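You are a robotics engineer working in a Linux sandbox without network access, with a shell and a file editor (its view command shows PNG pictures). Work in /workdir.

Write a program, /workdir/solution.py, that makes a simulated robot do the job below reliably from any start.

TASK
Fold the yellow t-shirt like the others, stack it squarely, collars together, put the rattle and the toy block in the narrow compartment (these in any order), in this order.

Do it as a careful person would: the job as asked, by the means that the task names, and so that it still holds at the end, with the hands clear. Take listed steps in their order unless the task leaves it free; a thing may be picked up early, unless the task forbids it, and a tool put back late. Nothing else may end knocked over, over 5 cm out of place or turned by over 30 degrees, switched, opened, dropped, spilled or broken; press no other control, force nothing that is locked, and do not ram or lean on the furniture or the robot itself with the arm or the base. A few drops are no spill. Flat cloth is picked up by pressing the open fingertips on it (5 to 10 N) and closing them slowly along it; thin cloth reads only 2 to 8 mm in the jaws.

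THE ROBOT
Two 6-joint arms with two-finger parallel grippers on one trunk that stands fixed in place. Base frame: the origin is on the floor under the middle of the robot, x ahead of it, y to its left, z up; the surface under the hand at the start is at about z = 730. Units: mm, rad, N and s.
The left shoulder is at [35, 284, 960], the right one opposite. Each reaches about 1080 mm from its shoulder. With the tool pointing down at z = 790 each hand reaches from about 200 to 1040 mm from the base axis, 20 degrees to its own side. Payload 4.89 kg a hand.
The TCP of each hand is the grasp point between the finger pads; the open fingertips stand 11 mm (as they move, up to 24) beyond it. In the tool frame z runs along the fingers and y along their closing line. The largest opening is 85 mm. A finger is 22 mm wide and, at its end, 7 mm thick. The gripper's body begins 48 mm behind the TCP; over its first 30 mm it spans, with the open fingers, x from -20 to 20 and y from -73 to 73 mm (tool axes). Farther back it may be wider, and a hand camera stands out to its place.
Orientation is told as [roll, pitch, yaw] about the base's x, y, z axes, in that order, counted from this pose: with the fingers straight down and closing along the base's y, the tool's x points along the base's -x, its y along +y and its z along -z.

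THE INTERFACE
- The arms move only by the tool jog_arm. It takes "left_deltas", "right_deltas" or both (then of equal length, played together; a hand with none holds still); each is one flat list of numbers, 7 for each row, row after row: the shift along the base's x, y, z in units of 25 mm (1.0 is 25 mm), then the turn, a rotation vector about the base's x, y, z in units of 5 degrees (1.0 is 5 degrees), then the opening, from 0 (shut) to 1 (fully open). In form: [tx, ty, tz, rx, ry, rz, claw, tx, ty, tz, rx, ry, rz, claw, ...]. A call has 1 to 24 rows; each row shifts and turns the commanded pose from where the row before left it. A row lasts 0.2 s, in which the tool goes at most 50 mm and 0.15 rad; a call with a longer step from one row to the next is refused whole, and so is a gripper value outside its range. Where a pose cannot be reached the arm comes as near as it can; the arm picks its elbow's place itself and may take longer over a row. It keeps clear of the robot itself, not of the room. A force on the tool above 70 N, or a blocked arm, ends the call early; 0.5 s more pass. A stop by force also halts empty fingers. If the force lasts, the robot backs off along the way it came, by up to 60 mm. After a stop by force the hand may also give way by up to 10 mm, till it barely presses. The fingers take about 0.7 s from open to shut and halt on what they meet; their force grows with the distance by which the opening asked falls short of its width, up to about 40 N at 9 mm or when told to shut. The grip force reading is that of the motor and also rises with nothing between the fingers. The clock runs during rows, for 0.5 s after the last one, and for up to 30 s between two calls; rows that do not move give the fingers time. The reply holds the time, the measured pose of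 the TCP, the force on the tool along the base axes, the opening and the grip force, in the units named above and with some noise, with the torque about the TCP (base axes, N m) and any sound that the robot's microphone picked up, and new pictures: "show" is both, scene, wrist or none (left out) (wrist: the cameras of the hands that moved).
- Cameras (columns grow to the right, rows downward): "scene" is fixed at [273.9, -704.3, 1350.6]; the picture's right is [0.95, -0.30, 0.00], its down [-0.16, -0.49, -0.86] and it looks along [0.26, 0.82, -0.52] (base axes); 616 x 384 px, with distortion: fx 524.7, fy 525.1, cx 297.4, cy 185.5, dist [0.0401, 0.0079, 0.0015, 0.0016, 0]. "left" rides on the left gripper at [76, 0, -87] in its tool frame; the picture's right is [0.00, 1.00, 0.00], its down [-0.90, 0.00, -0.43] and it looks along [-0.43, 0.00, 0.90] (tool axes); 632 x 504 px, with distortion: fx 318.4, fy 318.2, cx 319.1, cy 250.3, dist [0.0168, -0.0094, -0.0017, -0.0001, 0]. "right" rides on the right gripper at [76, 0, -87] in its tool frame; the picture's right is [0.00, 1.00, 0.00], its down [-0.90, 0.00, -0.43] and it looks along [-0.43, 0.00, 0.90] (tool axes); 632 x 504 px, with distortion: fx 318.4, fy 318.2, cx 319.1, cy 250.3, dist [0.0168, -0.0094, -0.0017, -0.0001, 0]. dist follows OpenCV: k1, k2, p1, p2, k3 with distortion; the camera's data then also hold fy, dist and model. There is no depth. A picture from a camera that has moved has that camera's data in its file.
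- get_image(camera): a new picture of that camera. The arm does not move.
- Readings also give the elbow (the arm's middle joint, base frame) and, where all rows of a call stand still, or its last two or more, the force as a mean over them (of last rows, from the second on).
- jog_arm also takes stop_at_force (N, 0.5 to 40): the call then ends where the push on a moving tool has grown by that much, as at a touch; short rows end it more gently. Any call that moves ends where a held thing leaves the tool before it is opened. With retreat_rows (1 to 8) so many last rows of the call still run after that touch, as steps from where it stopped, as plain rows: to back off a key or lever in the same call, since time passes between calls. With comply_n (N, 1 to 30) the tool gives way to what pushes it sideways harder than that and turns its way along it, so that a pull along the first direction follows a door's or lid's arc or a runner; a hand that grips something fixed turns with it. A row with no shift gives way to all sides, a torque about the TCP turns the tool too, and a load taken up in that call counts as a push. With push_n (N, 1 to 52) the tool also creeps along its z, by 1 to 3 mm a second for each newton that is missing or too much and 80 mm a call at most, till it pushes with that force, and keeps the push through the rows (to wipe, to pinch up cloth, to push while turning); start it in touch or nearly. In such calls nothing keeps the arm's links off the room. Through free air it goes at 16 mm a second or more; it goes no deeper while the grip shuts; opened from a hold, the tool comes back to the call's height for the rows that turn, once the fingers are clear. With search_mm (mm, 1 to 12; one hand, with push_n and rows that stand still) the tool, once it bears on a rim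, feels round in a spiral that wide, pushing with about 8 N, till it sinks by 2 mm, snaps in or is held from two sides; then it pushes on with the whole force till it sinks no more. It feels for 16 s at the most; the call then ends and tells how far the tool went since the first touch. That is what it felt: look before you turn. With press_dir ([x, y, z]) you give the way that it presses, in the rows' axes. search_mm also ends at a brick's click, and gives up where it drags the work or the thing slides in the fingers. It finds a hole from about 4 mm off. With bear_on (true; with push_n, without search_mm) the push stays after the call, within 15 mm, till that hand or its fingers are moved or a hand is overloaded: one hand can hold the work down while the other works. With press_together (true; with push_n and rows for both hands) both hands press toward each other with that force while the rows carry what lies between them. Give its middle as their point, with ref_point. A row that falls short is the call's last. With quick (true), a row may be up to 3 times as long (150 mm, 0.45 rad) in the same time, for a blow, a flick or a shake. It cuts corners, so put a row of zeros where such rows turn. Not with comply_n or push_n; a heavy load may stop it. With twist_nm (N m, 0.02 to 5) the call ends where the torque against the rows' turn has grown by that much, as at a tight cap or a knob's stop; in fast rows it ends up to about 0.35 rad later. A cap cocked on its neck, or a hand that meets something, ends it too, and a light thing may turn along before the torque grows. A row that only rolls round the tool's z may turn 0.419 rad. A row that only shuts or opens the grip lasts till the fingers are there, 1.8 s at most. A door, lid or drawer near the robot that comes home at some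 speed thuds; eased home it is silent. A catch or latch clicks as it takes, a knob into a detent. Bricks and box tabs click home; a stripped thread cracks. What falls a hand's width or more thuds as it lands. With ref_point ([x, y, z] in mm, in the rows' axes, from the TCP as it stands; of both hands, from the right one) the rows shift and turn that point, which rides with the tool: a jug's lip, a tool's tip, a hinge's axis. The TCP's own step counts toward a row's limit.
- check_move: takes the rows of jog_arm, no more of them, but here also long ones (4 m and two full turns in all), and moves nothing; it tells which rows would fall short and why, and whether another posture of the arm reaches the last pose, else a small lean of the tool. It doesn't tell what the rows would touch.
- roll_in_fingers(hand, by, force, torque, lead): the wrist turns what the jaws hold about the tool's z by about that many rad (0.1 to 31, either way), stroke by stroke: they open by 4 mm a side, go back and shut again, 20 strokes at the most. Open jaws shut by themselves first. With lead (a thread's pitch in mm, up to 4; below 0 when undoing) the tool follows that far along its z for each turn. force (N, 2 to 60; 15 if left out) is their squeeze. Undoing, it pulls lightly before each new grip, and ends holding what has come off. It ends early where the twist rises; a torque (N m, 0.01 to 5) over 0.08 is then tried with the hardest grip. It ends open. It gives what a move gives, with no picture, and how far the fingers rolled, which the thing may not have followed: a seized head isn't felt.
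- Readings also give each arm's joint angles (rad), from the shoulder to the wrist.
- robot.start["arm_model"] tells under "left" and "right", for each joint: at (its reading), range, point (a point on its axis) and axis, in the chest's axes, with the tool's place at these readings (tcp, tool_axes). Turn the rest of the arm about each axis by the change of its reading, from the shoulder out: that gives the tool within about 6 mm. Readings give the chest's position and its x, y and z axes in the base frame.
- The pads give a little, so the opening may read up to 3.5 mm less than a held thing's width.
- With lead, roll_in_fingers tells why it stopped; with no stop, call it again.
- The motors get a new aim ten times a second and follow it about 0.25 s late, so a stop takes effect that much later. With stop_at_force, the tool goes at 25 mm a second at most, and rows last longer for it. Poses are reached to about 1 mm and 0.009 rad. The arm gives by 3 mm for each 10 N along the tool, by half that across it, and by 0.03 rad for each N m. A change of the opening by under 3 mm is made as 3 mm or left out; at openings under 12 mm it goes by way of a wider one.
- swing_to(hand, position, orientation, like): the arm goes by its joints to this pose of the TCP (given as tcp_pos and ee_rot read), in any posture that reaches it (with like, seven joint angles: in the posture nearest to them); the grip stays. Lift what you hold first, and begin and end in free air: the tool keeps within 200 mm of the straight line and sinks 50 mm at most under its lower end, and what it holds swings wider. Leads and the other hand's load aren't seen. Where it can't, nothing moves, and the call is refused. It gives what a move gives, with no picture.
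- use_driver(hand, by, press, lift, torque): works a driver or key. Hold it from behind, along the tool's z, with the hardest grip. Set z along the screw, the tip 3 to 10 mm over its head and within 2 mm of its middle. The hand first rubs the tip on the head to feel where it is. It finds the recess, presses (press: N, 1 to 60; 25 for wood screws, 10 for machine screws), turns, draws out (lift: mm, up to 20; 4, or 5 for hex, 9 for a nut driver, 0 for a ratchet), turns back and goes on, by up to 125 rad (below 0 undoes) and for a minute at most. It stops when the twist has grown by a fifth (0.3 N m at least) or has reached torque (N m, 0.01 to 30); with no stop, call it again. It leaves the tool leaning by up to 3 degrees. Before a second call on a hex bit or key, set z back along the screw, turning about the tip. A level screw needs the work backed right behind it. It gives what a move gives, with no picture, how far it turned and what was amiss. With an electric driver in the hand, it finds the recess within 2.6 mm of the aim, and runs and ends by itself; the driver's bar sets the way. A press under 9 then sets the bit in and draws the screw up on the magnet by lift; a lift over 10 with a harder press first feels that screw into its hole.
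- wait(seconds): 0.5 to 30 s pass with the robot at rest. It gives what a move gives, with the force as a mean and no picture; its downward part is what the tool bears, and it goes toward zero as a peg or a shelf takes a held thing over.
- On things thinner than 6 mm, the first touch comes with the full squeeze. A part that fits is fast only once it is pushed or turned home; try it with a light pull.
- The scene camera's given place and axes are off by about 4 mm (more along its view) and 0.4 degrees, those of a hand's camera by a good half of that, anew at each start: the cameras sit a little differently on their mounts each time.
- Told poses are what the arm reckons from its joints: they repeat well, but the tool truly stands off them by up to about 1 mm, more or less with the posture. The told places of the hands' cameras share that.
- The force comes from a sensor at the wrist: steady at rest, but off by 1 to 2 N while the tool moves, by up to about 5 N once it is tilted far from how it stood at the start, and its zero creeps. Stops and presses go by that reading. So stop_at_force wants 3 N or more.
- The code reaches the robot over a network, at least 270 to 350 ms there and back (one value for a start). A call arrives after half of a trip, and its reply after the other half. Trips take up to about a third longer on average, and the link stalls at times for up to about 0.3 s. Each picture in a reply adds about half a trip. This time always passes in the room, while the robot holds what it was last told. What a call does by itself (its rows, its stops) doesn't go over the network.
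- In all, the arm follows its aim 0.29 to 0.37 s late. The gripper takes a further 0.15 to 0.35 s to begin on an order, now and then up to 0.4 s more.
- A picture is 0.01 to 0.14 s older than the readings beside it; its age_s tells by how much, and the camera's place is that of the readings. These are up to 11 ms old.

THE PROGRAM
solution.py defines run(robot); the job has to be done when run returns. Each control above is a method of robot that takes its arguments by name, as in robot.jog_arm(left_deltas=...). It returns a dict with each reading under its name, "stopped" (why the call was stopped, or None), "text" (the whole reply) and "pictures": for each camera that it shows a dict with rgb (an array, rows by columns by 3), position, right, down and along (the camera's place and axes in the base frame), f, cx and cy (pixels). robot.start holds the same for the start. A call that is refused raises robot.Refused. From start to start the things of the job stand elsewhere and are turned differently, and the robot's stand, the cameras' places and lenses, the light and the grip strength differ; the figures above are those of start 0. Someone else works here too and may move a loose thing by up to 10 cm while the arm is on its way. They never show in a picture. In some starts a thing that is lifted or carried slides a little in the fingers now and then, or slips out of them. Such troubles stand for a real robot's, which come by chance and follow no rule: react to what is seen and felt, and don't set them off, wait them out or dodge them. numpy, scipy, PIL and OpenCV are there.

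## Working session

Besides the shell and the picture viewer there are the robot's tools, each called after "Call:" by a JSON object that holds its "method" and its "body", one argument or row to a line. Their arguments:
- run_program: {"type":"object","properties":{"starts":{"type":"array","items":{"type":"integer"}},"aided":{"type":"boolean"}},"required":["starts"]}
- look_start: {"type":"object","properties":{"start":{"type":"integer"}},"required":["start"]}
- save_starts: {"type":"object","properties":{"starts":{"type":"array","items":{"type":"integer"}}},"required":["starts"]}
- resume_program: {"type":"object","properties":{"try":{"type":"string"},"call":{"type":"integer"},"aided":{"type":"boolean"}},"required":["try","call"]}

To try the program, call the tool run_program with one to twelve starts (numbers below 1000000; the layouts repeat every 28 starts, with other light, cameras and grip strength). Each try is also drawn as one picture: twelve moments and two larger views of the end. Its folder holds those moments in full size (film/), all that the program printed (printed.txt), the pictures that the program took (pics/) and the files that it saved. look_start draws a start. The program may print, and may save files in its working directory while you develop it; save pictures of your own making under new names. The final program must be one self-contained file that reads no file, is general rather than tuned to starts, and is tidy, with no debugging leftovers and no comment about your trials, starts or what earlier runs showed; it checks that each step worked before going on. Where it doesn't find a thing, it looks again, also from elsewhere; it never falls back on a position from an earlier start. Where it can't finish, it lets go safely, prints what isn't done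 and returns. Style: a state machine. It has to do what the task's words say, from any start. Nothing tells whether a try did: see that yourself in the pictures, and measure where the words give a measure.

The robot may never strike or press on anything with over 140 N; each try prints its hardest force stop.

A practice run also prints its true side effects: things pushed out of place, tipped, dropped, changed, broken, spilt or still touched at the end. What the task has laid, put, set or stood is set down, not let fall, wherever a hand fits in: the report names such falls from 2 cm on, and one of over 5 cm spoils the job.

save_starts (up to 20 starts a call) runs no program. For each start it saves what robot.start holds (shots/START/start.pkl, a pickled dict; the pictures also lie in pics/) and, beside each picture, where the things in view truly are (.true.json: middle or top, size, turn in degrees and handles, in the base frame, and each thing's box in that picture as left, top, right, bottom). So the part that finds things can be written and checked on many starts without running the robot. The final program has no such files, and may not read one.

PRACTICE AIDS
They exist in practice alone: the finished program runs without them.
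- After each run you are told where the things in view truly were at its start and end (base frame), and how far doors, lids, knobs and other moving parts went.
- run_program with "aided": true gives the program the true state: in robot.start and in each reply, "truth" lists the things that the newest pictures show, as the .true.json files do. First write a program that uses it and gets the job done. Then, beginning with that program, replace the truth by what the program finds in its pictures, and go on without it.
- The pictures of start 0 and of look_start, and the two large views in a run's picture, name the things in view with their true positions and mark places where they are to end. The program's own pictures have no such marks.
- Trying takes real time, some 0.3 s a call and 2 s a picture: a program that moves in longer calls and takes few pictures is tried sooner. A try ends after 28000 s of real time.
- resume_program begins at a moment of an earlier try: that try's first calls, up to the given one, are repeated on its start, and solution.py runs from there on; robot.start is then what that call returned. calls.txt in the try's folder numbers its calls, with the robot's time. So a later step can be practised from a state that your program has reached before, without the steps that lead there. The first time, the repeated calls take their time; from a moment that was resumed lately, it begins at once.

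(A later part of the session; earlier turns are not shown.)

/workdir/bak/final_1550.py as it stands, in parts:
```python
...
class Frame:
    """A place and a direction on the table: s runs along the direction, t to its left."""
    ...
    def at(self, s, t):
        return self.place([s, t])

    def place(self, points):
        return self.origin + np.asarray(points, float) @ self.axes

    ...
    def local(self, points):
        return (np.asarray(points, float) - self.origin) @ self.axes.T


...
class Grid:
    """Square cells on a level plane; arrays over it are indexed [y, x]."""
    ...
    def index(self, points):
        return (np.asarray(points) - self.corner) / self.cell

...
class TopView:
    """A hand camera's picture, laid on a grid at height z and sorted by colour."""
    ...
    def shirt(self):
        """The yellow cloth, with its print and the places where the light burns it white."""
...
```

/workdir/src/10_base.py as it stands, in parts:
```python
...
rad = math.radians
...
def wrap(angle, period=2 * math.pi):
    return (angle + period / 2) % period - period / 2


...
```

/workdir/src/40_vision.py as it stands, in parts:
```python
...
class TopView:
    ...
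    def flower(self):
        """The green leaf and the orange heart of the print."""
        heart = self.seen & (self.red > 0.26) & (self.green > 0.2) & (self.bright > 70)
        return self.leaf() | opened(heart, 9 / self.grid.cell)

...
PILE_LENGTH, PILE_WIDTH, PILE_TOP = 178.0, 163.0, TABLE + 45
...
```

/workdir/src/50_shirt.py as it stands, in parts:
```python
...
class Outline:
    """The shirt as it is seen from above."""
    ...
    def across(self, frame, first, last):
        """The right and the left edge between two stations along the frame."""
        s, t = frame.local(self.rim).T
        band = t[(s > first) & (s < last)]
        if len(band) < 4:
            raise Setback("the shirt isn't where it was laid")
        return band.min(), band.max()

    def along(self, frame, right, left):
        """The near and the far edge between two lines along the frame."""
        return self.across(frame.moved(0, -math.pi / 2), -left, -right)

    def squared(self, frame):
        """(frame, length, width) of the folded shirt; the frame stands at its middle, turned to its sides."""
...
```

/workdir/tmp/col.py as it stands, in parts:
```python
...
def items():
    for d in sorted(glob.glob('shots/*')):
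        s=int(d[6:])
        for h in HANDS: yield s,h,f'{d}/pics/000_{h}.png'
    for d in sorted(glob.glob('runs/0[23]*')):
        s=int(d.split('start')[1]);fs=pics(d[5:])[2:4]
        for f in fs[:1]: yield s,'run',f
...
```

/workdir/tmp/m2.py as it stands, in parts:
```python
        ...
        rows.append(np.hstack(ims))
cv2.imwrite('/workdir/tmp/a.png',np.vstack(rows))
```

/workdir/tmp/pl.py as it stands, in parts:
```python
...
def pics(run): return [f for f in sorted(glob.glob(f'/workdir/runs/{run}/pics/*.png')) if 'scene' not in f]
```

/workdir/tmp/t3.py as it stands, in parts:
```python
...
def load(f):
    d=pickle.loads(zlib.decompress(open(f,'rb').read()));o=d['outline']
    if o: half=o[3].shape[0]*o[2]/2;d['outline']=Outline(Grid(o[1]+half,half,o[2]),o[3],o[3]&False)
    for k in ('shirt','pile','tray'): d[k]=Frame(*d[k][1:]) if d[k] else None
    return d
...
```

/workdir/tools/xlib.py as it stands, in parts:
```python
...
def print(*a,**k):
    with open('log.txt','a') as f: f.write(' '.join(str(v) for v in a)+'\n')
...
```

View /workdir/runs/049_start506/film.png

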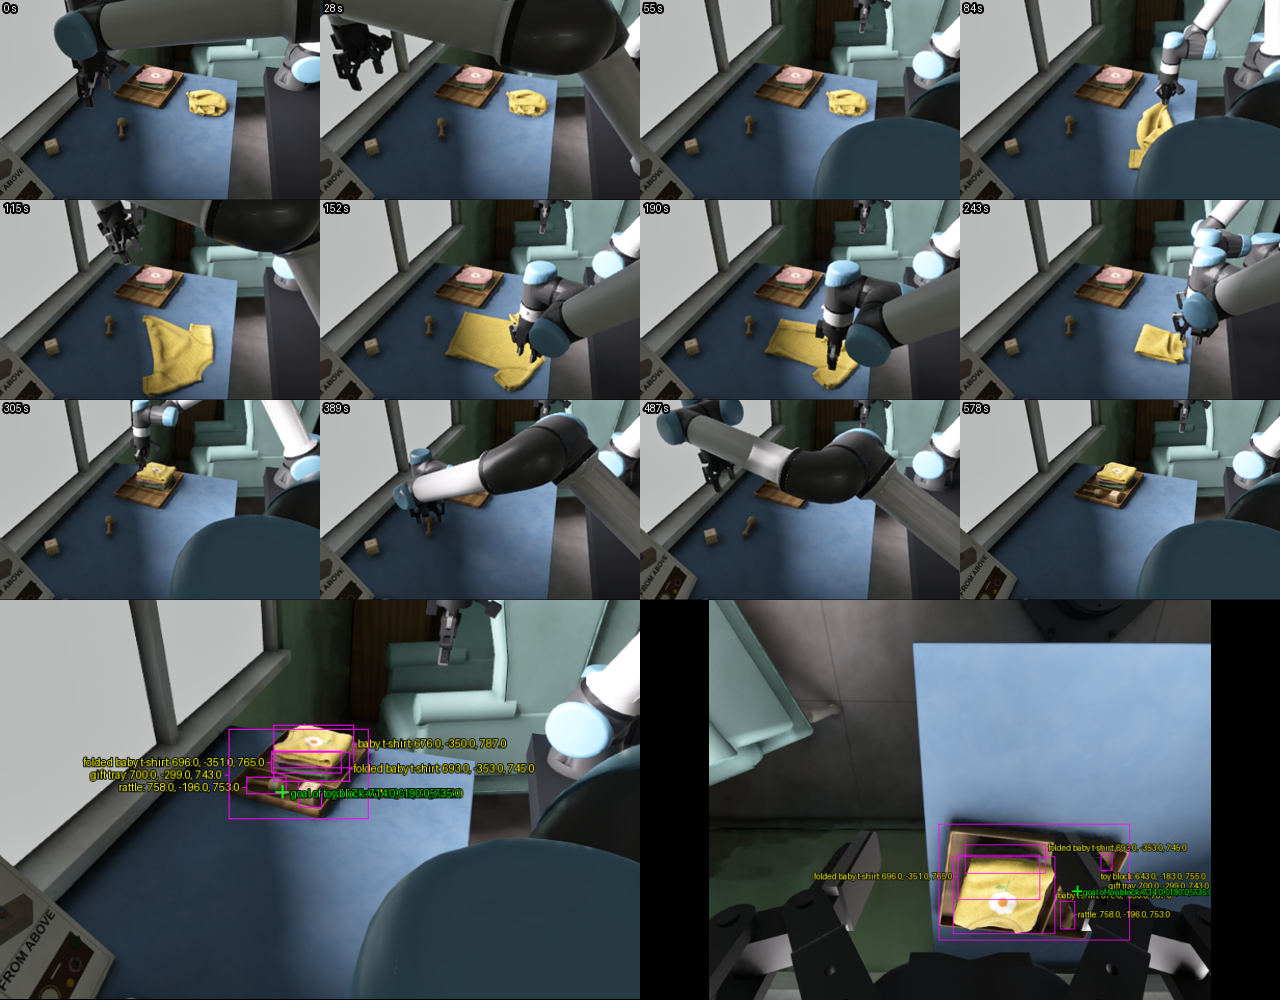

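```bash
cd /workdir && cat tmp/pl.py; cat > tmp/fin.py <<'E'
# fin.py batch start:x,y,turn ...   (true pile middle and turn at the end)
import sys,glob,json,cv2,numpy as np,importlib.util
spec=importlib.util.spec_from_file_location('s','/workdir/bak/final_1550.py');S=importlib.util.module_from_spec(spec);spec.loader.exec_module(S)
from PIL import Image
def loadpic(f):
    d=json.load(open(f[:-4]+'.json'));p={k:(np.array(v) if isinstance(v,list) else v) for k,v in d.items()};p['rgb']=np.array(Image.open(f).convert('RGB'));return p
ims=[]
for a in sys.argv[2:]:
    n,v=a.split(':');x,y,t=map(float,v.split(','))
    pile=S.Frame(x,y,np.radians(t+90))
    fs=sorted(glob.glob(f'/workdir/runs/{sys.argv[1]}_start{n}/pics/*_[lr]*.png'))
    pic=loadpic(fs[-1])
    g=S.Grid(pile.at(0,45),200,1.0);view=S.TopView(pic,g,S.PILE_TOP+12)
    m=view.shirt();loc=pile.local(g.points[m])
    lo,hi=loc.min(0),loc.max(0)
    print(n,'edges fold %+.0f collar %+.0f right %+.0f left %+.0f  size %.0f x %.0f'%(-lo[0]-89,hi[0]-89,-lo[1]-81.5,hi[1]-81.5,*(hi-lo)))
    im=view.rgb.astype(np.uint8)[...,::-1].copy()
    cv2.polylines(im,[g.index(pile.place([(-89,-81.5),(89,-81.5),(89,81.5),(-89,81.5)])).astype(np.int32)],True,(255,0,255),1)
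    im=np.ascontiguousarray(im.transpose(1,0,2)[::-1,::-1])[40:360]
    cv2.putText(im,n,(2,14),0,0.5,(255,255,255),1);ims.append(im)
while len(ims)%4: ims.append(ims[0]*0)
cv2.imwrite('/workdir/tmp/a.png',np.vstack([np.hstack(ims[i:i+4]) for i in range(0,len(ims),4)]))
E
python3 tmp/fin.py 049 520:606,-180,-95 521:595,-169,-109 524:555,-261,-87 526:555,-217,-91 504:698,-249,-96 505:868,-160,-88 506:696,-351,-96 507:855,-277,-82 508:810,-208,-82 509:852,-312,-74 510:797,-345,-92 511:715,52,-87
```

```text
import glob,json,cv2,numpy as np,os
exec(''.join(open(f).read() for f in sorted(glob.glob('/workdir/src/[1-7]0_*.py'))))
def loadpic(f):
    j=json.load(open(f[:-4]+'.json'));p={k:(np.array(v) if isinstance(v,list) else v) for k,v in j.items()}
    p['rgb']=cv2.imread(f)[:,:,::-1].copy();return p
def pics(run): return [f for f in sorted(glob.glob(f'/workdir/runs/{run}/pics/*.png')) if 'scene' not in f]
520 edges fold +9 collar -6 right +2 left -4  size 182 x 161
521 edges fold +9 collar -0 right -10 left -5  size 187 x 149
524 edges fold +10 collar -1 right +9 left +5  size 187 x 178
526 edges fold +10 collar +8 right +6 left +7  size 196 x 176
504 edges fold -5 collar +16 right +10 left -1  size 189 x 172
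505 edges fold +13 collar -1 right +1 left +7  size 190 x 171
506 edges fold +16 collar -15 right +2 left +7  size 179 x 172
507 edges fold +4 collar +7 right +7 left -5  size 189 x 165
508 edges fold +1 collar +9 right +10 left -2  size 187 x 171
509 edges fold +3 collar +5 right +3 left -0  size 186 x 165
510 edges fold +4 collar +6 right -4 left +10  size 188 x 169
511 edges fold +6 collar +1 right +6 left -6  size 185 x 163
```

View /workdir/tmp/a.png

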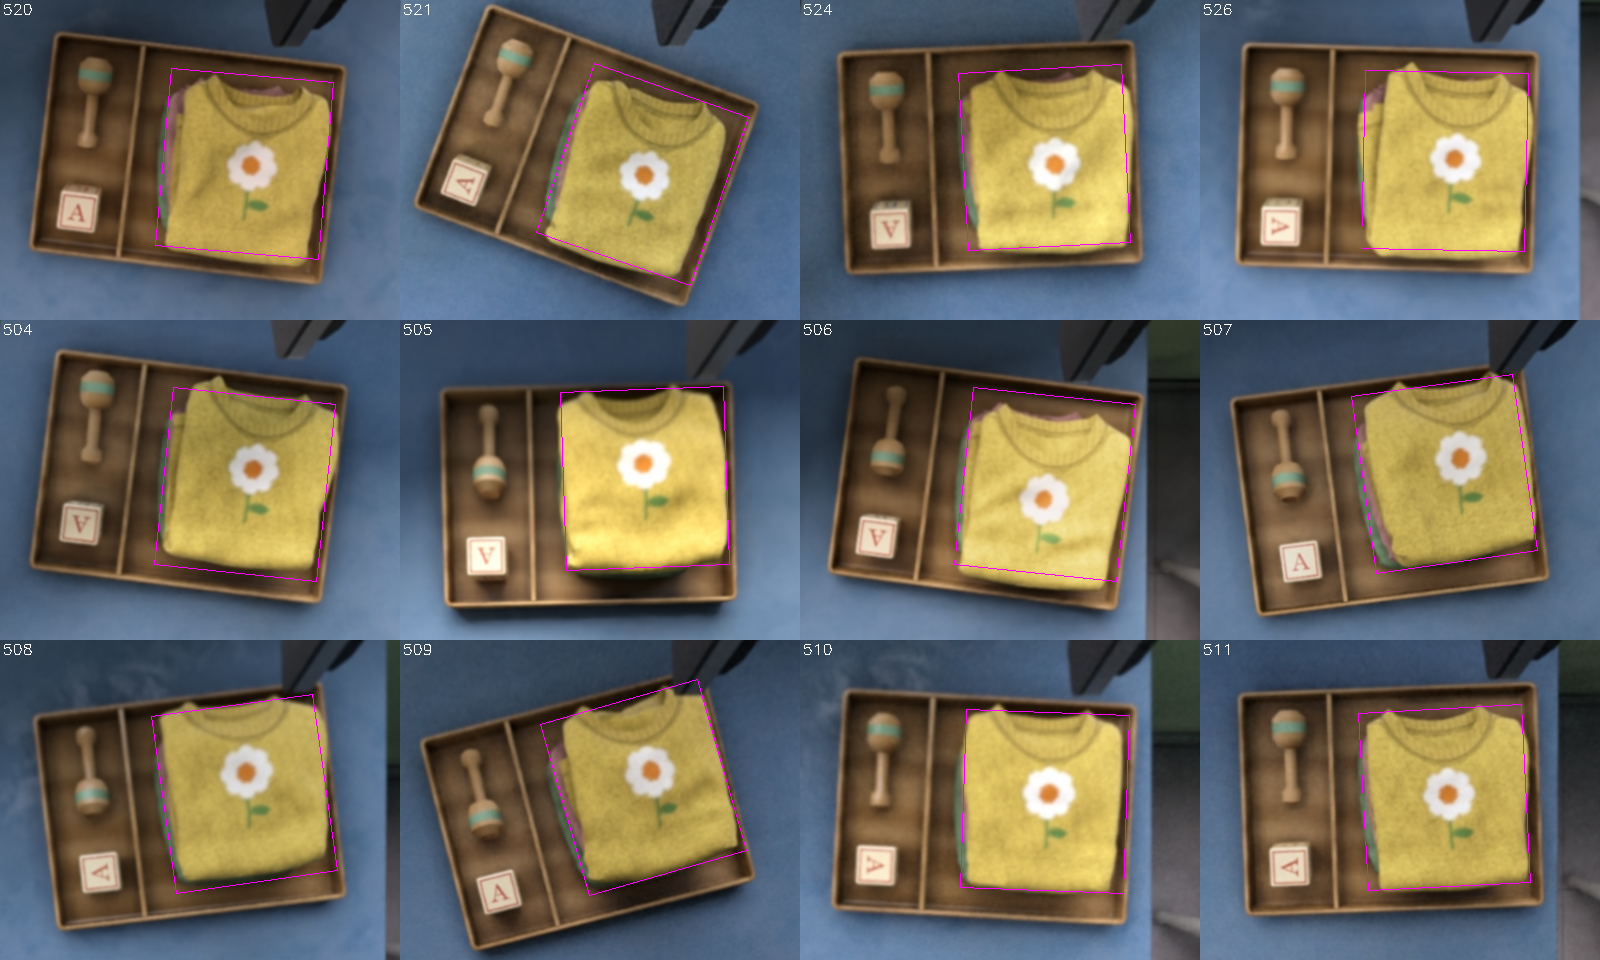

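Call:
{"method": "run_program", "body": {
  "starts": [512,513,514,515,516,517,518,519,522,523,525,527],
  "aided": false
}}

```text
start 512: the program ran to its end; ended at 453 s after 153 calls; force stops 0; side effects: none; picture: runs/050_start512/film.png
truly, at the start (base frame, mm): baby t-shirt middle [479.0, -190.0, 753.0], its own corners (two of the hem, then the upper outer ends) [[522.0, -131.0, 765.0], [538.0, -282.0, 732.0], [384.0, -213.0, 731.0], [503.0, -113.0, 757.0]], the middle of its top edge [518.0, -120.0, 732.0], 25% lying open; rattle middle [785.0, 45.0, 748.0], turned -22.0 degrees; narrow compartment top [766.0, -117.0, 735.0], turned -101.0 degrees; toy block middle [695.0, 125.0, 750.0], turned 6.0 degrees; folded baby t-shirt middle [738.0, -276.0, 765.0], turned -100.0 degrees; folded baby t-shirt middle [735.0, -280.0, 745.0], turned -102.0 degrees; gift tray middle [745.0, -225.0, 743.0], turned -101.0 degrees
truly, at the end (base frame, mm): baby t-shirt middle [729.0, -273.0, 788.0], its own corners (two of the hem, then the upper outer ends) [[807.0, -254.0, 781.0], [797.0, -313.0, 783.0], [762.0, -236.0, 794.0], [749.0, -318.0, 787.0]], the middle of its top edge [818.0, -292.0, 777.0], 28% lying open; rattle middle [812.0, -121.0, 753.0], turned 79.0 degrees; narrow compartment top [767.0, -115.0, 735.0], turned -101.0 degrees; toy block middle [699.0, -102.0, 755.0], turned -10.0 degrees
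The job is done.

start 513: the program ran to its end; ended at 427 s after 151 calls; force stops 0; side effects: none; picture: runs/050_start513/film.png
truly, at the start (base frame, mm): baby t-shirt middle [379.0, -274.0, 753.0], its own corners (two of the hem, then the upper outer ends) [[420.0, -213.0, 765.0], [441.0, -363.0, 732.0], [285.0, -301.0, 731.0], [400.0, -196.0, 757.0]], the middle of its top edge [415.0, -203.0, 732.0], 25% lying open; rattle middle [829.0, -79.0, 748.0], turned -35.0 degrees; narrow compartment top [667.0, -213.0, 735.0], turned -93.0 degrees; toy block middle [607.0, 67.0, 750.0], turned 112.0 degrees; folded baby t-shirt middle [662.0, -374.0, 765.0], turned -92.0 degrees; folded baby t-shirt middle [658.0, -374.0, 745.0], turned -94.0 degrees; gift tray middle [662.0, -323.0, 743.0], turned -93.0 degrees; square plate middle [600.0, 440.0, 738.0], turned -90.0 degrees
truly, at the end (base frame, mm): baby t-shirt middle [654.0, -371.0, 788.0], its own corners (two of the hem, then the upper outer ends) [[710.0, -342.0, 782.0], [689.0, -414.0, 791.0], [683.0, -336.0, 796.0], [672.0, -414.0, 785.0]], the middle of its top edge [752.0, -364.0, 777.0], 29% lying open; rattle middle [715.0, -216.0, 753.0], turned -92.0 degrees; narrow compartment top [666.0, -214.0, 735.0], turned -92.0 degrees; toy block middle [600.0, -214.0, 755.0], turned 89.0 degrees; tealight holder middle [320.0, 700.0, 741.0], turned -90.0 degrees; walnut block middle [435.0, 658.0, 745.0], turned -90.0 degrees; pink spray rose middle [595.0, 653.0, 801.0], turned -90.0 degrees; stem vase middle [540.0, 688.0, 770.0], turned -90.0 degrees; boxwood sprig middle [593.0, 591.0, 798.0], turned -90.0 degrees; folded baby t-shirt middle [664.0, -375.0, 765.0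], turned -91.0 degrees; napkin middle [363.0, 448.0, 748.0], its own corners [[388.0, 469.0, 731.0], [426.0, 403.0, 769.0], [361.0, 411.0, 781.0], [346.0, 537.0, 731.0]], 15% lying open; stem rack middle [565.0, 658.0, 745.0], turned -90.0 degrees; folded baby t-shirt middle [660.0, -374.0, 745.0], turned -93.0 degrees; gift tray middle [663.0, -324.0, 743.0], turned -92.0 degrees
The job is done.

start 514: the program ran to its end; ended at 517 s after 182 calls; force stops 0; side effects: none; picture: runs/050_start514/film.png
truly, at the start (base frame, mm): baby t-shirt middle [616.0, -183.0, 753.0], its own corners (two of the hem, then the upper outer ends) [[672.0, -135.0, 765.0], [652.0, -285.0, 732.0], [519.0, -183.0, 731.0], [658.0, -113.0, 757.0]], the middle of its top edge [670.0, -123.0, 732.0], 25% lying open; rattle middle [1030.0, -59.0, 748.0], turned 26.0 degrees; narrow compartment top [892.0, -196.0, 735.0], turned -98.0 degrees; toy block middle [828.0, 105.0, 750.0], turned -79.0 degrees; napkin middle [613.0, 448.0, 748.0], its own corners [[638.0, 469.0, 731.0], [676.0, 403.0, 769.0], [611.0, 411.0, 781.0], [596.0, 537.0, 731.0]], 15% lying open; folded baby t-shirt middle [873.0, -356.0, 765.0], turned -96.0 degrees; folded baby t-shirt middle [869.0, -359.0, 745.0], turned -99.0 degrees; gift tray middle [877.0, -305.0, 743.0], turned -98.0 degrees; square plate middle [850.0, 440.0, 738.0], turned -90.0 degrees
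truly, at the end (base frame, mm): baby t-shirt middle [870.0, -355.0, 786.0], its own corners (two of the hem, then the upper outer ends) [[947.0, -297.0, 780.0], [914.0, -416.0, 786.0], [908.0, -327.0, 787.0], [918.0, -385.0, 780.0]], the middle of its top edge [961.0, -376.0, 775.0], 31% lying open; rattle middle [943.0, -204.0, 753.0], turned -98.0 degrees; narrow compartment top [891.0, -197.0, 735.0], turned -97.0 degrees; toy block middle [830.0, -194.0, 755.0], turned -127.0 degrees; tealight holder middle [570.0, 700.0, 741.0], turned -90.0 degrees
The job is done.

start 515: the program ran to its end; ended at 396 s after 137 calls; force stops 0; side effects: none; picture: runs/050_start515/film.png
truly, at the start (base frame, mm): baby t-shirt middle [368.0, -73.0, 753.0], its own corners (two of the hem, then the upper outer ends) [[423.0, -24.0, 765.0], [405.0, -175.0, 732.0], [270.0, -74.0, 731.0], [409.0, -2.0, 757.0]], the middle of its top edge [422.0, -13.0, 732.0], 25% lying open; rattle middle [755.0, 85.0, 748.0], turned 11.0 degrees; narrow compartment top [660.0, -75.0, 735.0], turned -84.0 degrees; toy block middle [821.0, 151.0, 750.0], turned -177.0 degrees; folded baby t-shirt middle [678.0, -235.0, 765.0], turned -83.0 degrees; folded baby t-shirt middle [676.0, -229.0, 745.0], turned -86.0 degrees; gift tray middle [671.0, -184.0, 743.0], turned -84.0 degrees; square plate middle [600.0, 540.0, 738.0], turned -90.0 degrees
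truly, at the end (base frame, mm): baby t-shirt middle [668.0, -235.0, 788.0], its own corners (two of the hem, then the upper outer ends) [[721.0, -207.0, 783.0], [739.0, -270.0, 781.0], [690.0, -196.0, 796.0], [698.0, -279.0, 795.0]], the middle of its top edge [756.0, -233.0, 777.0], 28% lying open; rattle middle [708.0, -73.0, 753.0], turned 95.0 degrees; narrow compartment top [660.0, -75.0, 735.0], turned -84.0 degrees; toy block middle [595.0, -86.0, 755.0], turned 95.0 degrees; folded baby t-shirt middle [678.0, -235.0, 765.0], turned -83.0 degrees; folded baby t-shirt middle [676.0, -229.0, 745.0], turned -86.0 degrees
The job is done.

start 516: the program ran to its end; ended at 442 s after 147 calls; force stops 0; side effects: none; picture: runs/050_start516/film.png
truly, at the start (base frame, mm): baby t-shirt middle [471.0, -170.0, 753.0], its own corners (two of the hem, then the upper outer ends) [[530.0, -126.0, 765.0], [501.0, -274.0, 732.0], [374.0, -165.0, 731.0], [517.0, -103.0, 757.0]], the middle of its top edge [529.0, -114.0, 732.0], 25% lying open; rattle middle [848.0, 109.0, 748.0], turned -1.0 degrees; narrow compartment top [703.0, -49.0, 735.0], turned -82.0 degrees; toy block middle [719.0, 156.0, 750.0], turned -99.0 degrees; folded baby t-shirt middle [728.0, -208.0, 765.0], turned -81.0 degrees; folded baby t-shirt middle [726.0, -200.0, 745.0], turned -83.0 degrees; gift tray middle [718.0, -157.0, 743.0], turned -82.0 degrees; square plate middle [700.0, 540.0, 738.0], turned -90.0 degrees
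truly, at the end (base frame, mm): baby t-shirt middle [723.0, -212.0, 786.0], its own corners (two of the hem, then the upper outer ends) [[782.0, -165.0, 782.0], [793.0, -248.0, 782.0], [738.0, -181.0, 787.0], [770.0, -251.0, 786.0]], the middle of its top edge [817.0, -196.0, 775.0], 30% lying open; rattle middle [746.0, -47.0, 753.0], turned 98.0 degrees; narrow compartment top [703.0, -49.0, 735.0], turned -82.0 degrees; toy block middle [637.0, -58.0, 755.0], turned -171.0 degrees
The job is done.

start 517: the program ran to its end; ended at 531 s after 181 calls; force stops 0; side effects: none; picture: runs/050_start517/film.png
truly, at the start (base frame, mm): baby t-shirt middle [581.0, -261.0, 753.0], its own corners (two of the hem, then the upper outer ends) [[625.0, -202.0, 765.0], [638.0, -353.0, 732.0], [486.0, -282.0, 731.0], [607.0, -184.0, 757.0]], the middle of its top edge [621.0, -191.0, 732.0], 25% lying open; rattle middle [982.0, 3.0, 748.0], turned 22.0 degrees; narrow compartment top [848.0, -159.0, 735.0], turned -91.0 degrees; toy block middle [830.0, 95.0, 750.0], turned -25.0 degrees; folded baby t-shirt middle [847.0, -321.0, 765.0], turned -90.0 degrees; folded baby t-shirt middle [844.0, -319.0, 745.0], turned -93.0 degrees; gift tray middle [846.0, -269.0, 743.0], turned -91.0 degrees; napkin middle [563.0, 448.0, 748.0], its own corners [[589.0, 469.0, 731.0], [626.0, 403.0, 769.0], [561.0, 411.0, 781.0], [546.0, 537.0, 731.0]], 15% lying open
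truly, at the end (base frame, mm): baby t-shirt middle [829.0, -333.0, 788.0], its own corners (two of the hem, then the upper outer ends) [[909.0, -309.0, 782.0], [904.0, -373.0, 785.0], [843.0, -290.0, 788.0], [842.0, -380.0, 788.0]], the middle of its top edge [919.0, -345.0, 780.0], 27% lying open; rattle middle [896.0, -170.0, 753.0], turned 87.0 degrees; narrow compartment top [847.0, -164.0, 735.0], turned -92.0 degrees; toy block middle [783.0, -168.0, 755.0], turned -93.0 degrees; tealight holder middle [520.0, 700.0, 741.0], turned -90.0 degrees; walnut block middle [635.0, 658.0, 745.0], turned -90.0 degrees; napkin middle [563.0, 448.0, 748.0], its own corners [[589.0, 469.0, 731.0], [626.0, 403.0, 769.0], [561.0, 411.0, 781.0], [546.0, 537.0, 731.0]], 15% lying open
The job is done.

start 518: the program ran to its end; ended at 455 s after 154 calls; force stops 0; side effects: none; picture: runs/050_start518/film.png
truly, at the start (base frame, mm): baby t-shirt middle [364.0, -167.0, 753.0], its own corners (two of the hem, then the upper outer ends) [[417.0, -115.0, 765.0], [408.0, -267.0, 732.0], [267.0, -175.0, 731.0], [401.0, -95.0, 757.0]], the middle of its top edge [414.0, -104.0, 732.0], 25% lying open; rattle middle [714.0, 125.0, 748.0], turned 14.0 degrees; narrow compartment top [621.0, -44.0, 735.0], turned -79.0 degrees; toy block middle [658.0, 235.0, 750.0], turned 20.0 degrees; folded baby t-shirt middle [653.0, -202.0, 765.0], turned -78.0 degrees; folded baby t-shirt middle [650.0, -194.0, 745.0], turned -81.0 degrees; gift tray middle [641.0, -152.0, 743.0], turned -79.0 degrees; square plate middle [600.0, 540.0, 738.0], turned -90.0 degrees
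truly, at the end (base frame, mm): baby t-shirt middle [631.0, -201.0, 788.0], its own corners (two of the hem, then the upper outer ends) [[685.0, -165.0, 781.0], [721.0, -233.0, 780.0], [638.0, -145.0, 794.0], [663.0, -244.0, 789.0]], the middle of its top edge [720.0, -174.0, 777.0], 27% lying open; rattle middle [665.0, -43.0, 753.0], turned 100.0 degrees; narrow compartment top [621.0, -47.0, 735.0], turned -79.0 degrees; toy block middle [558.0, -62.0, 755.0], turned 11.0 degrees; napkin middle [363.0, 548.0, 748.0], its own corners [[388.0, 569.0, 731.0], [426.0, 503.0, 769.0], [361.0, 511.0, 781.0], [346.0, 637.0, 731.0]], 15% lying open; walnut block middle [435.0, 758.0, 745.0], turned -90.0 degrees; tealight holder middle [320.0, 800.0, 741.0], turned -90.0 degrees; billy button flower middle [539.0, 723.0, 769.0], turned -90.0 degrees; boxwood sprig middle [593.0, 691.0, 798.0], turned -90.0 degrees; pink spray rose middle [595.0, 753.0, 801.0], turned -90.0 degrees; stem vase middle [540.0, 788.0, 770.0], turned -90.0 degrees; table number middle [595.0, 818.0, 788.0], turned -90.0 degrees; stem rack middle [565.0, 758.0, 745.0], turned -90.0 degrees; folded baby t-shirt middle [654.0, -203.0, 765.0], turned -78.0 degrees; folded baby t-shirt middle [651.0, -195.0, 745.0], turned -80.0 degrees; square plate middle [600.0, 540.0, 738.0], turned -90.0 degrees
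The job is done.

start 519: the program ran to its end; ended at 442 s after 153 calls; force stops 0; side effects: none; picture: runs/050_start519/film.png
truly, at the start (base frame, mm): baby t-shirt middle [402.0, -218.0, 753.0], its own corners (two of the hem, then the upper outer ends) [[457.0, -168.0, 765.0], [443.0, -319.0, 732.0], [305.0, -223.0, 731.0], [441.0, -147.0, 757.0]], the middle of its top edge [455.0, -157.0, 732.0], 25% lying open; rattle middle [671.0, 202.0, 748.0], turned -47.0 degrees; narrow compartment top [655.0, -77.0, 735.0], turned -87.0 degrees; toy block middle [712.0, 76.0, 750.0], turned 113.0 degrees; folded baby t-shirt middle [666.0, -238.0, 765.0], turned -86.0 degrees; folded baby t-shirt middle [664.0, -234.0, 745.0], turned -88.0 degrees; gift tray middle [660.0, -187.0, 743.0], turned -87.0 degrees
truly, at the end (base frame, mm): baby t-shirt middle [651.0, -234.0, 787.0], its own corners (two of the hem, then the upper outer ends) [[727.0, -202.0, 780.0], [722.0, -263.0, 789.0], [663.0, -187.0, 794.0], [668.0, -284.0, 784.0]], the middle of its top edge [740.0, -213.0, 777.0], 28% lying open; rattle middle [696.0, -76.0, 753.0], turned 93.0 degrees; narrow compartment top [654.0, -78.0, 735.0], turned -86.0 degrees; toy block middle [590.0, -82.0, 755.0], turned 94.0 degrees; tealight holder middle [370.0, 750.0, 741.0], turned -90.0 degrees; walnut block middle [485.0, 708.0, 745.0], turned -90.0 degrees; napkin middle [413.0, 498.0, 748.0], its own corners [[438.0, 519.0, 731.0], [476.0, 453.0, 769.0], [411.0, 461.0, 781.0], [396.0, 587.0, 731.0]], 15% lying open; billy button flower middle [589.0, 673.0, 769.0], turned -90.0 degrees; pink spray rose middle [645.0, 703.0, 801.0], turned -90.0 degrees; boxwood sprig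 middle [643.0, 641.0, 798.0], turned -90.0 degrees; stem vase middle [590.0, 738.0, 770.0], turned -90.0 degrees; table number middle [645.0, 768.0, 788.0], turned -90.0 degrees; stem rack middle [615.0, 708.0, 745.0], turned -90.0 degrees; folded baby t-shirt middle [667.0, -237.0, 765.0], turned -85.0 degrees; folded baby t-shirt middle [665.0, -233.0, 745.0], turned -87.0 degrees
The job is done.

start 522: the program ran to its end; ended at 396 s after 138 calls; force stops 0; side effects: none; picture: runs/050_start522/film.png
truly, at the start (base frame, mm): baby t-shirt middle [491.0, -214.0, 753.0], its own corners (two of the hem, then the upper outer ends) [[542.0, -161.0, 765.0], [537.0, -312.0, 732.0], [394.0, -225.0, 731.0], [525.0, -140.0, 757.0]], the middle of its top edge [539.0, -150.0, 732.0], 25% lying open; rattle middle [861.0, 55.0, 748.0], turned 16.0 degrees; narrow compartment top [749.0, -190.0, 735.0], turned -94.0 degrees; toy block middle [836.0, 170.0, 750.0], turned 3.0 degrees; folded baby t-shirt middle [741.0, -351.0, 765.0], turned -92.0 degrees; folded baby t-shirt middle [738.0, -351.0, 745.0], turned -95.0 degrees; gift tray middle [742.0, -300.0, 743.0], turned -94.0 degrees; napkin middle [463.0, 448.0, 748.0], its own corners [[489.0, 469.0, 731.0], [526.0, 403.0, 769.0], [461.0, 411.0, 781.0], [446.0, 537.0, 731.0]], 15% lying open; tealight holder middle [420.0, 700.0, 741.0], turned -90.0 degrees; walnut block middle [535.0, 658.0, 745.0], turned -90.0 degrees; pink spray rose middle [695.0, 653.0, 801.0], turned -90.0 degrees; billy button flower middle [640.0, 623.0, 769.0], turned -90.0 degrees; boxwood sprig middle [693.0, 590.0, 798.0], turned -90.0 degrees; stem vase middle [640.0, 688.0, 770.0], turned -90.0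 degrees
truly, at the end (base frame, mm): baby t-shirt middle [723.0, -359.0, 787.0], its own corners (two of the hem, then the upper outer ends) [[800.0, -341.0, 782.0], [798.0, -391.0, 780.0], [750.0, -315.0, 789.0], [742.0, -404.0, 787.0]], the middle of its top edge [814.0, -369.0, 777.0], 27% lying open; rattle middle [796.0, -201.0, 753.0], turned -94.0 degrees; narrow compartment top [749.0, -190.0, 735.0], turned -94.0 degrees; toy block middle [680.0, -194.0, 755.0], turned -94.0 degrees; napkin middle [463.0, 448.0, 748.0], its own corners [[489.0, 469.0, 731.0], [526.0, 403.0, 769.0], [461.0, 411.0, 781.0], [446.0, 537.0, 731.0]], 15% lying open; folded baby t-shirt middle [741.0, -351.0, 765.0], turned -92.0 degrees; folded baby t-shirt middle [738.0, -351.0, 745.0], turned -95.0 degrees
The job is done.

start 523: the program ran to its end; ended at 528 s after 181 calls; force stops 0; side effects: none; picture: runs/050_start523/film.png
truly, at the start (base frame, mm): baby t-shirt middle [620.0, -177.0, 753.0], its own corners (two of the hem, then the upper outer ends) [[683.0, -139.0, 765.0], [638.0, -284.0, 732.0], [524.0, -160.0, 731.0], [673.0, -115.0, 757.0]], the middle of its top edge [684.0, -128.0, 732.0], 25% lying open; rattle middle [866.0, 22.0, 748.0], turned 0.0 degrees; narrow compartment top [894.0, -197.0, 735.0], turned -79.0 degrees; toy block middle [1073.0, 182.0, 750.0], turned 163.0 degrees; folded baby t-shirt middle [926.0, -356.0, 765.0], turned -78.0 degrees; folded baby t-shirt middle [923.0, -347.0, 745.0], turned -81.0 degrees; gift tray middle [914.0, -305.0, 743.0], turned -79.0 degrees; napkin middle [613.0, 448.0, 748.0], its own corners [[638.0, 469.0, 731.0], [676.0, 403.0, 769.0], [611.0, 411.0, 781.0],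 [596.0, 537.0, 731.0]], 15% lying open
truly, at the end (base frame, mm): baby t-shirt middle [923.0, -356.0, 788.0], its own corners (two of the hem, then the upper outer ends) [[990.0, -314.0, 781.0], [985.0, -382.0, 781.0], [939.0, -314.0, 794.0], [948.0, -397.0, 791.0]], the middle of its top edge [1017.0, -344.0, 774.0], 28% lying open; rattle middle [946.0, -190.0, 753.0], turned -94.0 degrees; narrow compartment top [894.0, -197.0, 735.0], turned -80.0 degrees; toy block middle [831.0, -210.0, 755.0], turned 100.0 degrees
The job is done.

start 525: the program ran to its end; ended at 426 s after 150 calls; force stops 0; side effects: none; picture: runs/050_start525/film.png
truly, at the start (base frame, mm): baby t-shirt middle [516.0, -337.0, 753.0], its own corners (two of the hem, then the upper outer ends) [[565.0, -281.0, 765.0], [567.0, -433.0, 732.0], [420.0, -352.0, 731.0], [548.0, -262.0, 757.0]], the middle of its top edge [562.0, -270.0, 732.0], 25% lying open; rattle middle [804.0, 62.0, 748.0], turned -26.0 degrees; narrow compartment top [758.0, -215.0, 735.0], turned -77.0 degrees; toy block middle [940.0, 146.0, 750.0], turned 131.0 degrees; folded baby t-shirt middle [797.0, -372.0, 765.0], turned -76.0 degrees; folded baby t-shirt middle [794.0, -364.0, 745.0], turned -78.0 degrees; tealight holder middle [470.0, 650.0, 741.0], turned -90.0 degrees; gift tray middle [783.0, -322.0, 743.0], turned -77.0 degrees; walnut block middle [585.0, 608.0, 745.0], turned -90.0 degrees; napkin middle [513.0, 398.0, 748.0], its own corners [[539.0, 419.0, 731.0], [576.0, 353.0, 769.0], [511.0, 361.0, 781.0], [496.0, 487.0, 731.0]], 15% lying open; billy button flower middle [690.0, 573.0, 769.0], turned -90.0 degrees; pink spray rose middle [745.0,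 603.0, 801.0], turned -90.0 degrees; boxwood sprig middle [743.0, 540.0, 798.0], turned -90.0 degrees; stem vase middle [690.0, 638.0, 770.0], turned -90.0 degrees; table number middle [745.0, 668.0, 788.0], turned -90.0 degrees; stem rack middle [715.0, 608.0, 745.0], turned -90.0 degrees
truly, at the end (base frame, mm): baby t-shirt middle [782.0, -373.0, 788.0], its own corners (two of the hem, then the upper outer ends) [[838.0, -313.0, 781.0], [862.0, -372.0, 781.0], [784.0, -340.0, 798.0], [799.0, -404.0, 787.0]], the middle of its top edge [876.0, -352.0, 777.0], 28% lying open; rattle middle [806.0, -203.0, 753.0], turned -79.0 degrees; narrow compartment top [758.0, -215.0, 735.0], turned -77.0 degrees; toy block middle [696.0, -232.0, 755.0], turned 103.0 degrees
The job is done.

start 527: the program ran to its end; ended at 462 s after 156 calls; force stops 0; side effects: none; picture: runs/050_start527/film.png
truly, at the start (base frame, mm): baby t-shirt middle [526.0, -37.0, 753.0], its own corners (two of the hem, then the upper outer ends) [[571.0, 22.0, 765.0], [583.0, -129.0, 732.0], [431.0, -58.0, 731.0], [552.0, 40.0, 757.0]], the middle of its top edge [567.0, 33.0, 732.0], 25% lying open; rattle middle [912.0, 212.0, 748.0], turned 27.0 degrees; narrow compartment top [827.0, -11.0, 735.0], turned -92.0 degrees; toy block middle [824.0, 414.0, 750.0], turned 41.0 degrees; folded baby t-shirt middle [824.0, -172.0, 765.0], turned -91.0 degrees; folded baby t-shirt middle [820.0, -171.0, 745.0], turned -93.0 degrees; napkin middle [513.0, 598.0, 748.0], its own corners [[539.0, 619.0, 731.0], [576.0, 553.0, 769.0], [511.0, 561.0, 781.0], [496.0, 687.0, 731.0]], 15% lying open; gift tray middle [823.0, -121.0, 743.0], turned -92.0 degrees
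truly, at the end (base frame, mm): baby t-shirt middle [815.0, -178.0, 787.0], its own corners (two of the hem, then the upper outer ends) [[878.0, -151.0, 781.0], [883.0, -244.0, 780.0], [841.0, -142.0, 793.0], [846.0, -226.0, 792.0]], the middle of its top edge [906.0, -188.0, 777.0], 29% lying open; rattle middle [876.0, -21.0, 753.0], turned -94.0 degrees; narrow compartment top [825.0, -14.0, 735.0], turned -92.0 degrees; toy block middle [756.0, -16.0, 755.0], turned -2.0 degrees; napkin middle [513.0, 598.0, 748.0], its own corners [[539.0, 619.0, 731.0], [576.0, 553.0, 769.0], [511.0, 561.0, 781.0], [496.0, 687.0, 731.0]], 15% lying open
The job is done.
```

```bash
cd /workdir && python3 tmp/fin.py 050 512:739,-274,-100 513:664,-375,-91 514:873,-357,-96 515:678,-235,-83 516:728,-208,-81 517:845,-326,-91 518:654,-203,-78 519:667,-237,-85 522:741,-351,-92 523:925,-356,-79 525:797,-372,-76 527:822,-175,-91
```

```text
512 edges fold +3 collar +0 right -1 left -3  size 182 x 159
513 edges fold +4 collar +15 right -8 left +6  size 197 x 161
514 edges fold +4 collar +8 right +10 left +8  size 189 x 181
515 edges fold +5 collar +5 right +3 left +3  size 187 x 169
516 edges fold +3 collar +7 right +7 left +4  size 188 x 175
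517 edges fold +6 collar -2 right +10 left -16  size 183 x 157
518 edges fold +18 collar -6 right -6 left +5  size 190 x 162
519 edges fold +9 collar -3 right -11 left +5  size 184 x 157
522 edges fold +10 collar -5 right +10 left -13  size 183 x 160
523 edges fold +8 collar +8 right -6 left -2  size 193 x 155
525 edges fold +2 collar +3 right -4 left +10  size 183 x 169
527 edges fold +6 collar +3 right +14 left +2  size 188 x 179
```

View /workdir/tmp/a.png

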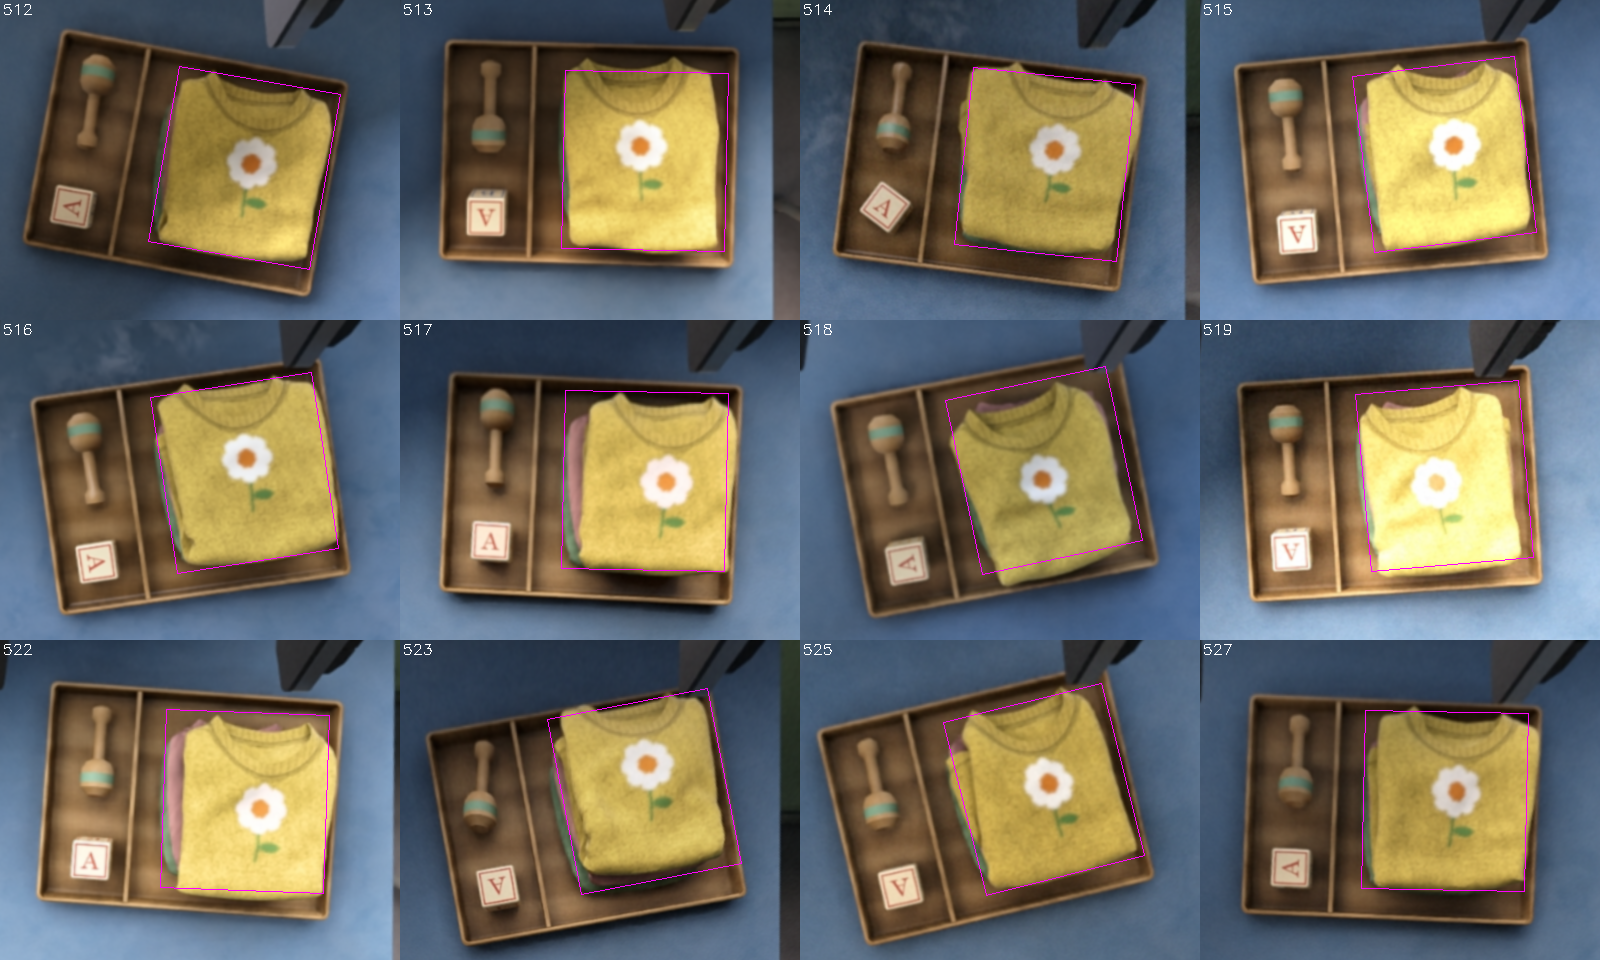

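```bash
cd /workdir && cat > tmp/stick.py <<'E'
import sys,glob,json,cv2,numpy as np
exec(open('/workdir/tmp/pl.py').read())
for r in sys.argv[1:]:
  for d in sorted(glob.glob(f'/workdir/runs/{r}_start*')):
    pic=loadpic(pics(d.split('/')[-1])[-1])
    ray=pic['along'];c=pic['position'][:2]+ray[:2]*(790-pic['position'][2])/ray[2]
    g=Grid(c-(60,110),200,1.0);v=TopView(pic,g,PILE_TOP+12);m=v.shirt();o=Outline(g,m,v.flower())
    ang=cv2.minAreaRect(o.points.astype(np.float32))[2];ang=wrap(rad(ang),math.pi/2)
    f,L,W=o.squared(Frame(*o.centre,ang+math.pi))
    loc=f.local(o.points)
    st=np.arange(-L/2+25,L/2-8,4);ed=np.array([o.across(f,s-3,s+3) for s in st])
    tt=np.arange(-60,61,4);fo=np.array([o.along(f,t-3,t+3)[1] for t in tt])
    rect=cv2.minAreaRect(o.points.astype(np.float32))
    p=np.percentile(loc,[3,97],axis=0)
    print(d[-3:],'L %.0f W %.0f'%(L,W),'beyond median side %.0f %.0f fold %.0f'%(np.median(ed[:,0])-ed[:,0].min(),ed[:,1].max()-np.median(ed[:,1]),fo.max()-np.median(fo)),
      '| beyond 3%% collar %.0f fold %.0f sides %.0f %.0f'%(p[0,0]-loc[:,0].min(),loc[:,0].max()-p[1,0],p[0,1]-loc[:,1].min(),loc[:,1].max()-p[1,1]),'fill %.2f'%(o.area/rect[1][0]/rect[1][1]))
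E
python3 tmp/stick.py 049 050; head -c 1500 runs/049_start506/calls.txt; cat runs/049_start506/printed.txt
```

```text
504 L 185 W 168 beyond median side 4 4 fold 1 | beyond 3% collar 13 fold 8 sides 10 9 fill 0.89
505 L 190 W 171 beyond median side 3 2 fold 2 | beyond 3% collar 14 fold 10 sides 8 8 fill 0.90
506 L 178 W 172 beyond median side 8 6 fold 2 | beyond 3% collar 13 fold 8 sides 13 11 fill 0.86
507 L 189 W 164 beyond median side 5 3 fold 2 | beyond 3% collar 17 fold 9 sides 10 9 fill 0.85
508 L 185 W 168 beyond median side 6 3 fold 2 | beyond 3% collar 11 fold 10 sides 11 9 fill 0.87
509 L 184 W 161 beyond median side 4 1 fold 2 | beyond 3% collar 15 fold 9 sides 11 7 fill 0.86
510 L 190 W 169 beyond median side 10 3 fold 2 | beyond 3% collar 16 fold 9 sides 14 9 fill 0.88
511 L 185 W 163 beyond median side 4 3 fold 1 | beyond 3% collar 15 fold 8 sides 9 8 fill 0.89
520 L 181 W 153 beyond median side 4 3 fold 1 | beyond 3% collar 15 fold 7 sides 9 7 fill 0.90
521 L 186 W 148 beyond median side 3 2 fold 3 | beyond 3% collar 14 fold 9 sides 7 7 fill 0.91
524 L 189 W 178 beyond median side 10 5 fold 3 | beyond 3% collar 17 fold 10 sides 14 11 fill 0.86
526 L 195 W 175 beyond median side 2 5 fold 1 | beyond 3% collar 18 fold 8 sides 10 10 fill 0.86
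512 L 181 W 157 beyond median side 3 1 fold 2 | beyond 3% collar 13 fold 8 sides 8 6 fill 0.91
513 L 197 W 161 beyond median side 5 5 fold 3 | beyond 3% collar 14 fold 10 sides 10 9 fill 0.88
514 L 188 W 181 beyond median side 7 7 fold 1 | beyond 3% collar 13 fold 10 sides 12 13 fill 0.86
515 L 186 W 168 beyond median side 8 4 fold 2 | beyond 3% collar 18 fold 8 sides 13 9 fill 0.85
516 L 190 W 174 beyond median side 6 2 fold 2 | beyond 3% collar 16 fold 9 sides 12 8 fill 0.87
517 L 181 W 151 beyond median side 1 1 fold 1 | beyond 3% collar 12 fold 8 sides 6 6 fill 0.93
518 L 186 W 156 beyond median side 3 4 fold 3 | beyond 3% collar 14 fold 10 sides 9 9 fill 0.88
519 L 182 W 158 beyond median side 4 6 fold 1 | beyond 3% collar 14 fold 7 sides 10 10 fill 0.88
522 L 182 W 154 beyond median side 4 3 fold 1 | beyond 3% collar 14 fold 8 sides 8 7 fill 0.90
523 L 190 W 154 beyond median side 7 2 fold 15 | beyond 3% collar 14 fold 19 sides 11 7 fill 0.81
525 L 189 W 165 beyond median side 6 3 fold 2 | beyond 3% collar 19 fold 9 sides 11 8 fill 0.85
527 L 186 W 178 beyond median side 9 5 fold 1 | beyond 3% collar 13 fold 9 sides 13 11 fill 0.87
1 2.5 s jog_arm
2 4.7 s jog_arm
3 8.5 s jog_arm
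4 10.7 s jog_arm
5 11.1 s get_image
6 13.6 s jog_arm
7 14.0 s get_image
8 16.4 s jog_arm
9 21.3 s jog_arm
10 21.7 s get_image
11 24.5 s jog_arm
12 24.9 s get_image
13 27.5 s jog_arm
14 28.0 s get_image
15 34.0 s jog_arm
16 34.5 s get_image
17 36.9 s jog_arm
18 39.7 s jog_arm
19 41.8 s jog_arm
20 43.6 s jog_arm
21 46.7 s jog_arm
22 48.7 s jog_arm
23 50.3 s jog_arm
24 55.1 s jog_arm
25 58.2 s jog_arm
26 58.6 s get_image
27 62.6 s jog_arm
28 64.2 s jog_arm
29 71.6 s jog_arm
30 77.5 s jog_arm
31 79.5 s jog_arm
32 84.5 s jog_arm
33 88.8 s jog_arm
34 89.3 s get_image
35 92.2 s jog_arm
36 93.8 s jog_arm
37 96.8 s jog_arm
38 102.6 s jog_arm
39 104.4 s jog_arm
40 106.6 s jog_arm
41 108.2 s jog_arm
42 111.6 s jog_arm
43 114.6 s jog_arm
44 114.9 s get_image
45 118.2 s jog_arm
46 122.0 s jog_arm
47 123.5 s jog_arm
48 135.0 s jog_arm
49 140.0 s jog_arm
50 143.8 s jog_arm
51 146.0 s jog_arm
52 147.8 s jog_arm
53 152.2 s jog_arm
54 155.4 s jog_arm
55 155.8 s get_image
56 158.6 s jog_arm
57 161.4 s jog_arm
58 163.1 s jog_arm
59 170.6 s jog_arm
60 174.6 s jog_arm
61 176.8 s jog_arm
62 178.4 s jog_arm
63 180.1 s jog_arm
64 183.9 s jog_arm
65 186.3 s jog_arm
66 186.7 s get_image
67 190.2 s jog_arm
68 194.4 s jog_arm
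69 196.1 s jog_arm
70 203.5 s jog_arm
71 207.4 s jog_arm
72 209.6 s jog_arm
73 211.2 s jog_arm
74 212.8 s jog_arm
75 216.7 s jog_arm
76 219.6 s jog_arm
77 220.0 s get_image
78 224.1 s jog_arm
79 228.1 s jog_arm
80 229.7 s jog_arm
81 23The job is done.
```

```bash
cd /workdir && cat > tmp/seq.py <<'E'
import sys,glob,cv2,numpy as np
rows=[]
for a in sys.argv[1:]:
    r,n=a.split(':');fs=[f for f in sorted(glob.glob(f'/workdir/runs/{r}/pics/*.png')) if 'scene' not in f][-int(n):]
    for f in fs:
        im=cv2.resize(cv2.imread(f),(200,160),interpolation=cv2.INTER_AREA);cv2.putText(im,r[-3:]+' '+f.split('/')[-1][:5],(2,12),0,0.45,(0,255,255),1);rows.append(im)
    while len(rows)%8: rows.append(rows[0]*0)
cv2.imwrite('/workdir/tmp/b.png',np.vstack([np.hstack(rows[i:i+8]) for i in range(0,len(rows),8)]))
E
python3 tmp/seq.py 049_start506:24 049_start520:24
python3 - <<'E'
import glob,cv2,numpy as np
fs=sorted(glob.glob('/workdir/runs/050_start523/pics/*.png'));print([f.split('/')[-1] for f in fs[-14:]])
a=cv2.imread(fs[-1])[110:400,260:560];b=cv2.imread('/workdir/runs/050_start523/film.png')[600:1000,0:640]
cv2.imwrite('/workdir/tmp/a.png',np.hstack([cv2.resize(a,(620,600),interpolation=cv2.INTER_CUBIC),cv2.resize(b,(960,600))]))
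E
```

```text
['135_right.png', '156_right.png', '158_right.png', '168_right.png', '170_right.png', '173_left.png', '176_left.png', '187_right.png', '189_right.png', '191_right.png', '202_right.png', '205_left.png', '207_left.png', '221_right.png']
```

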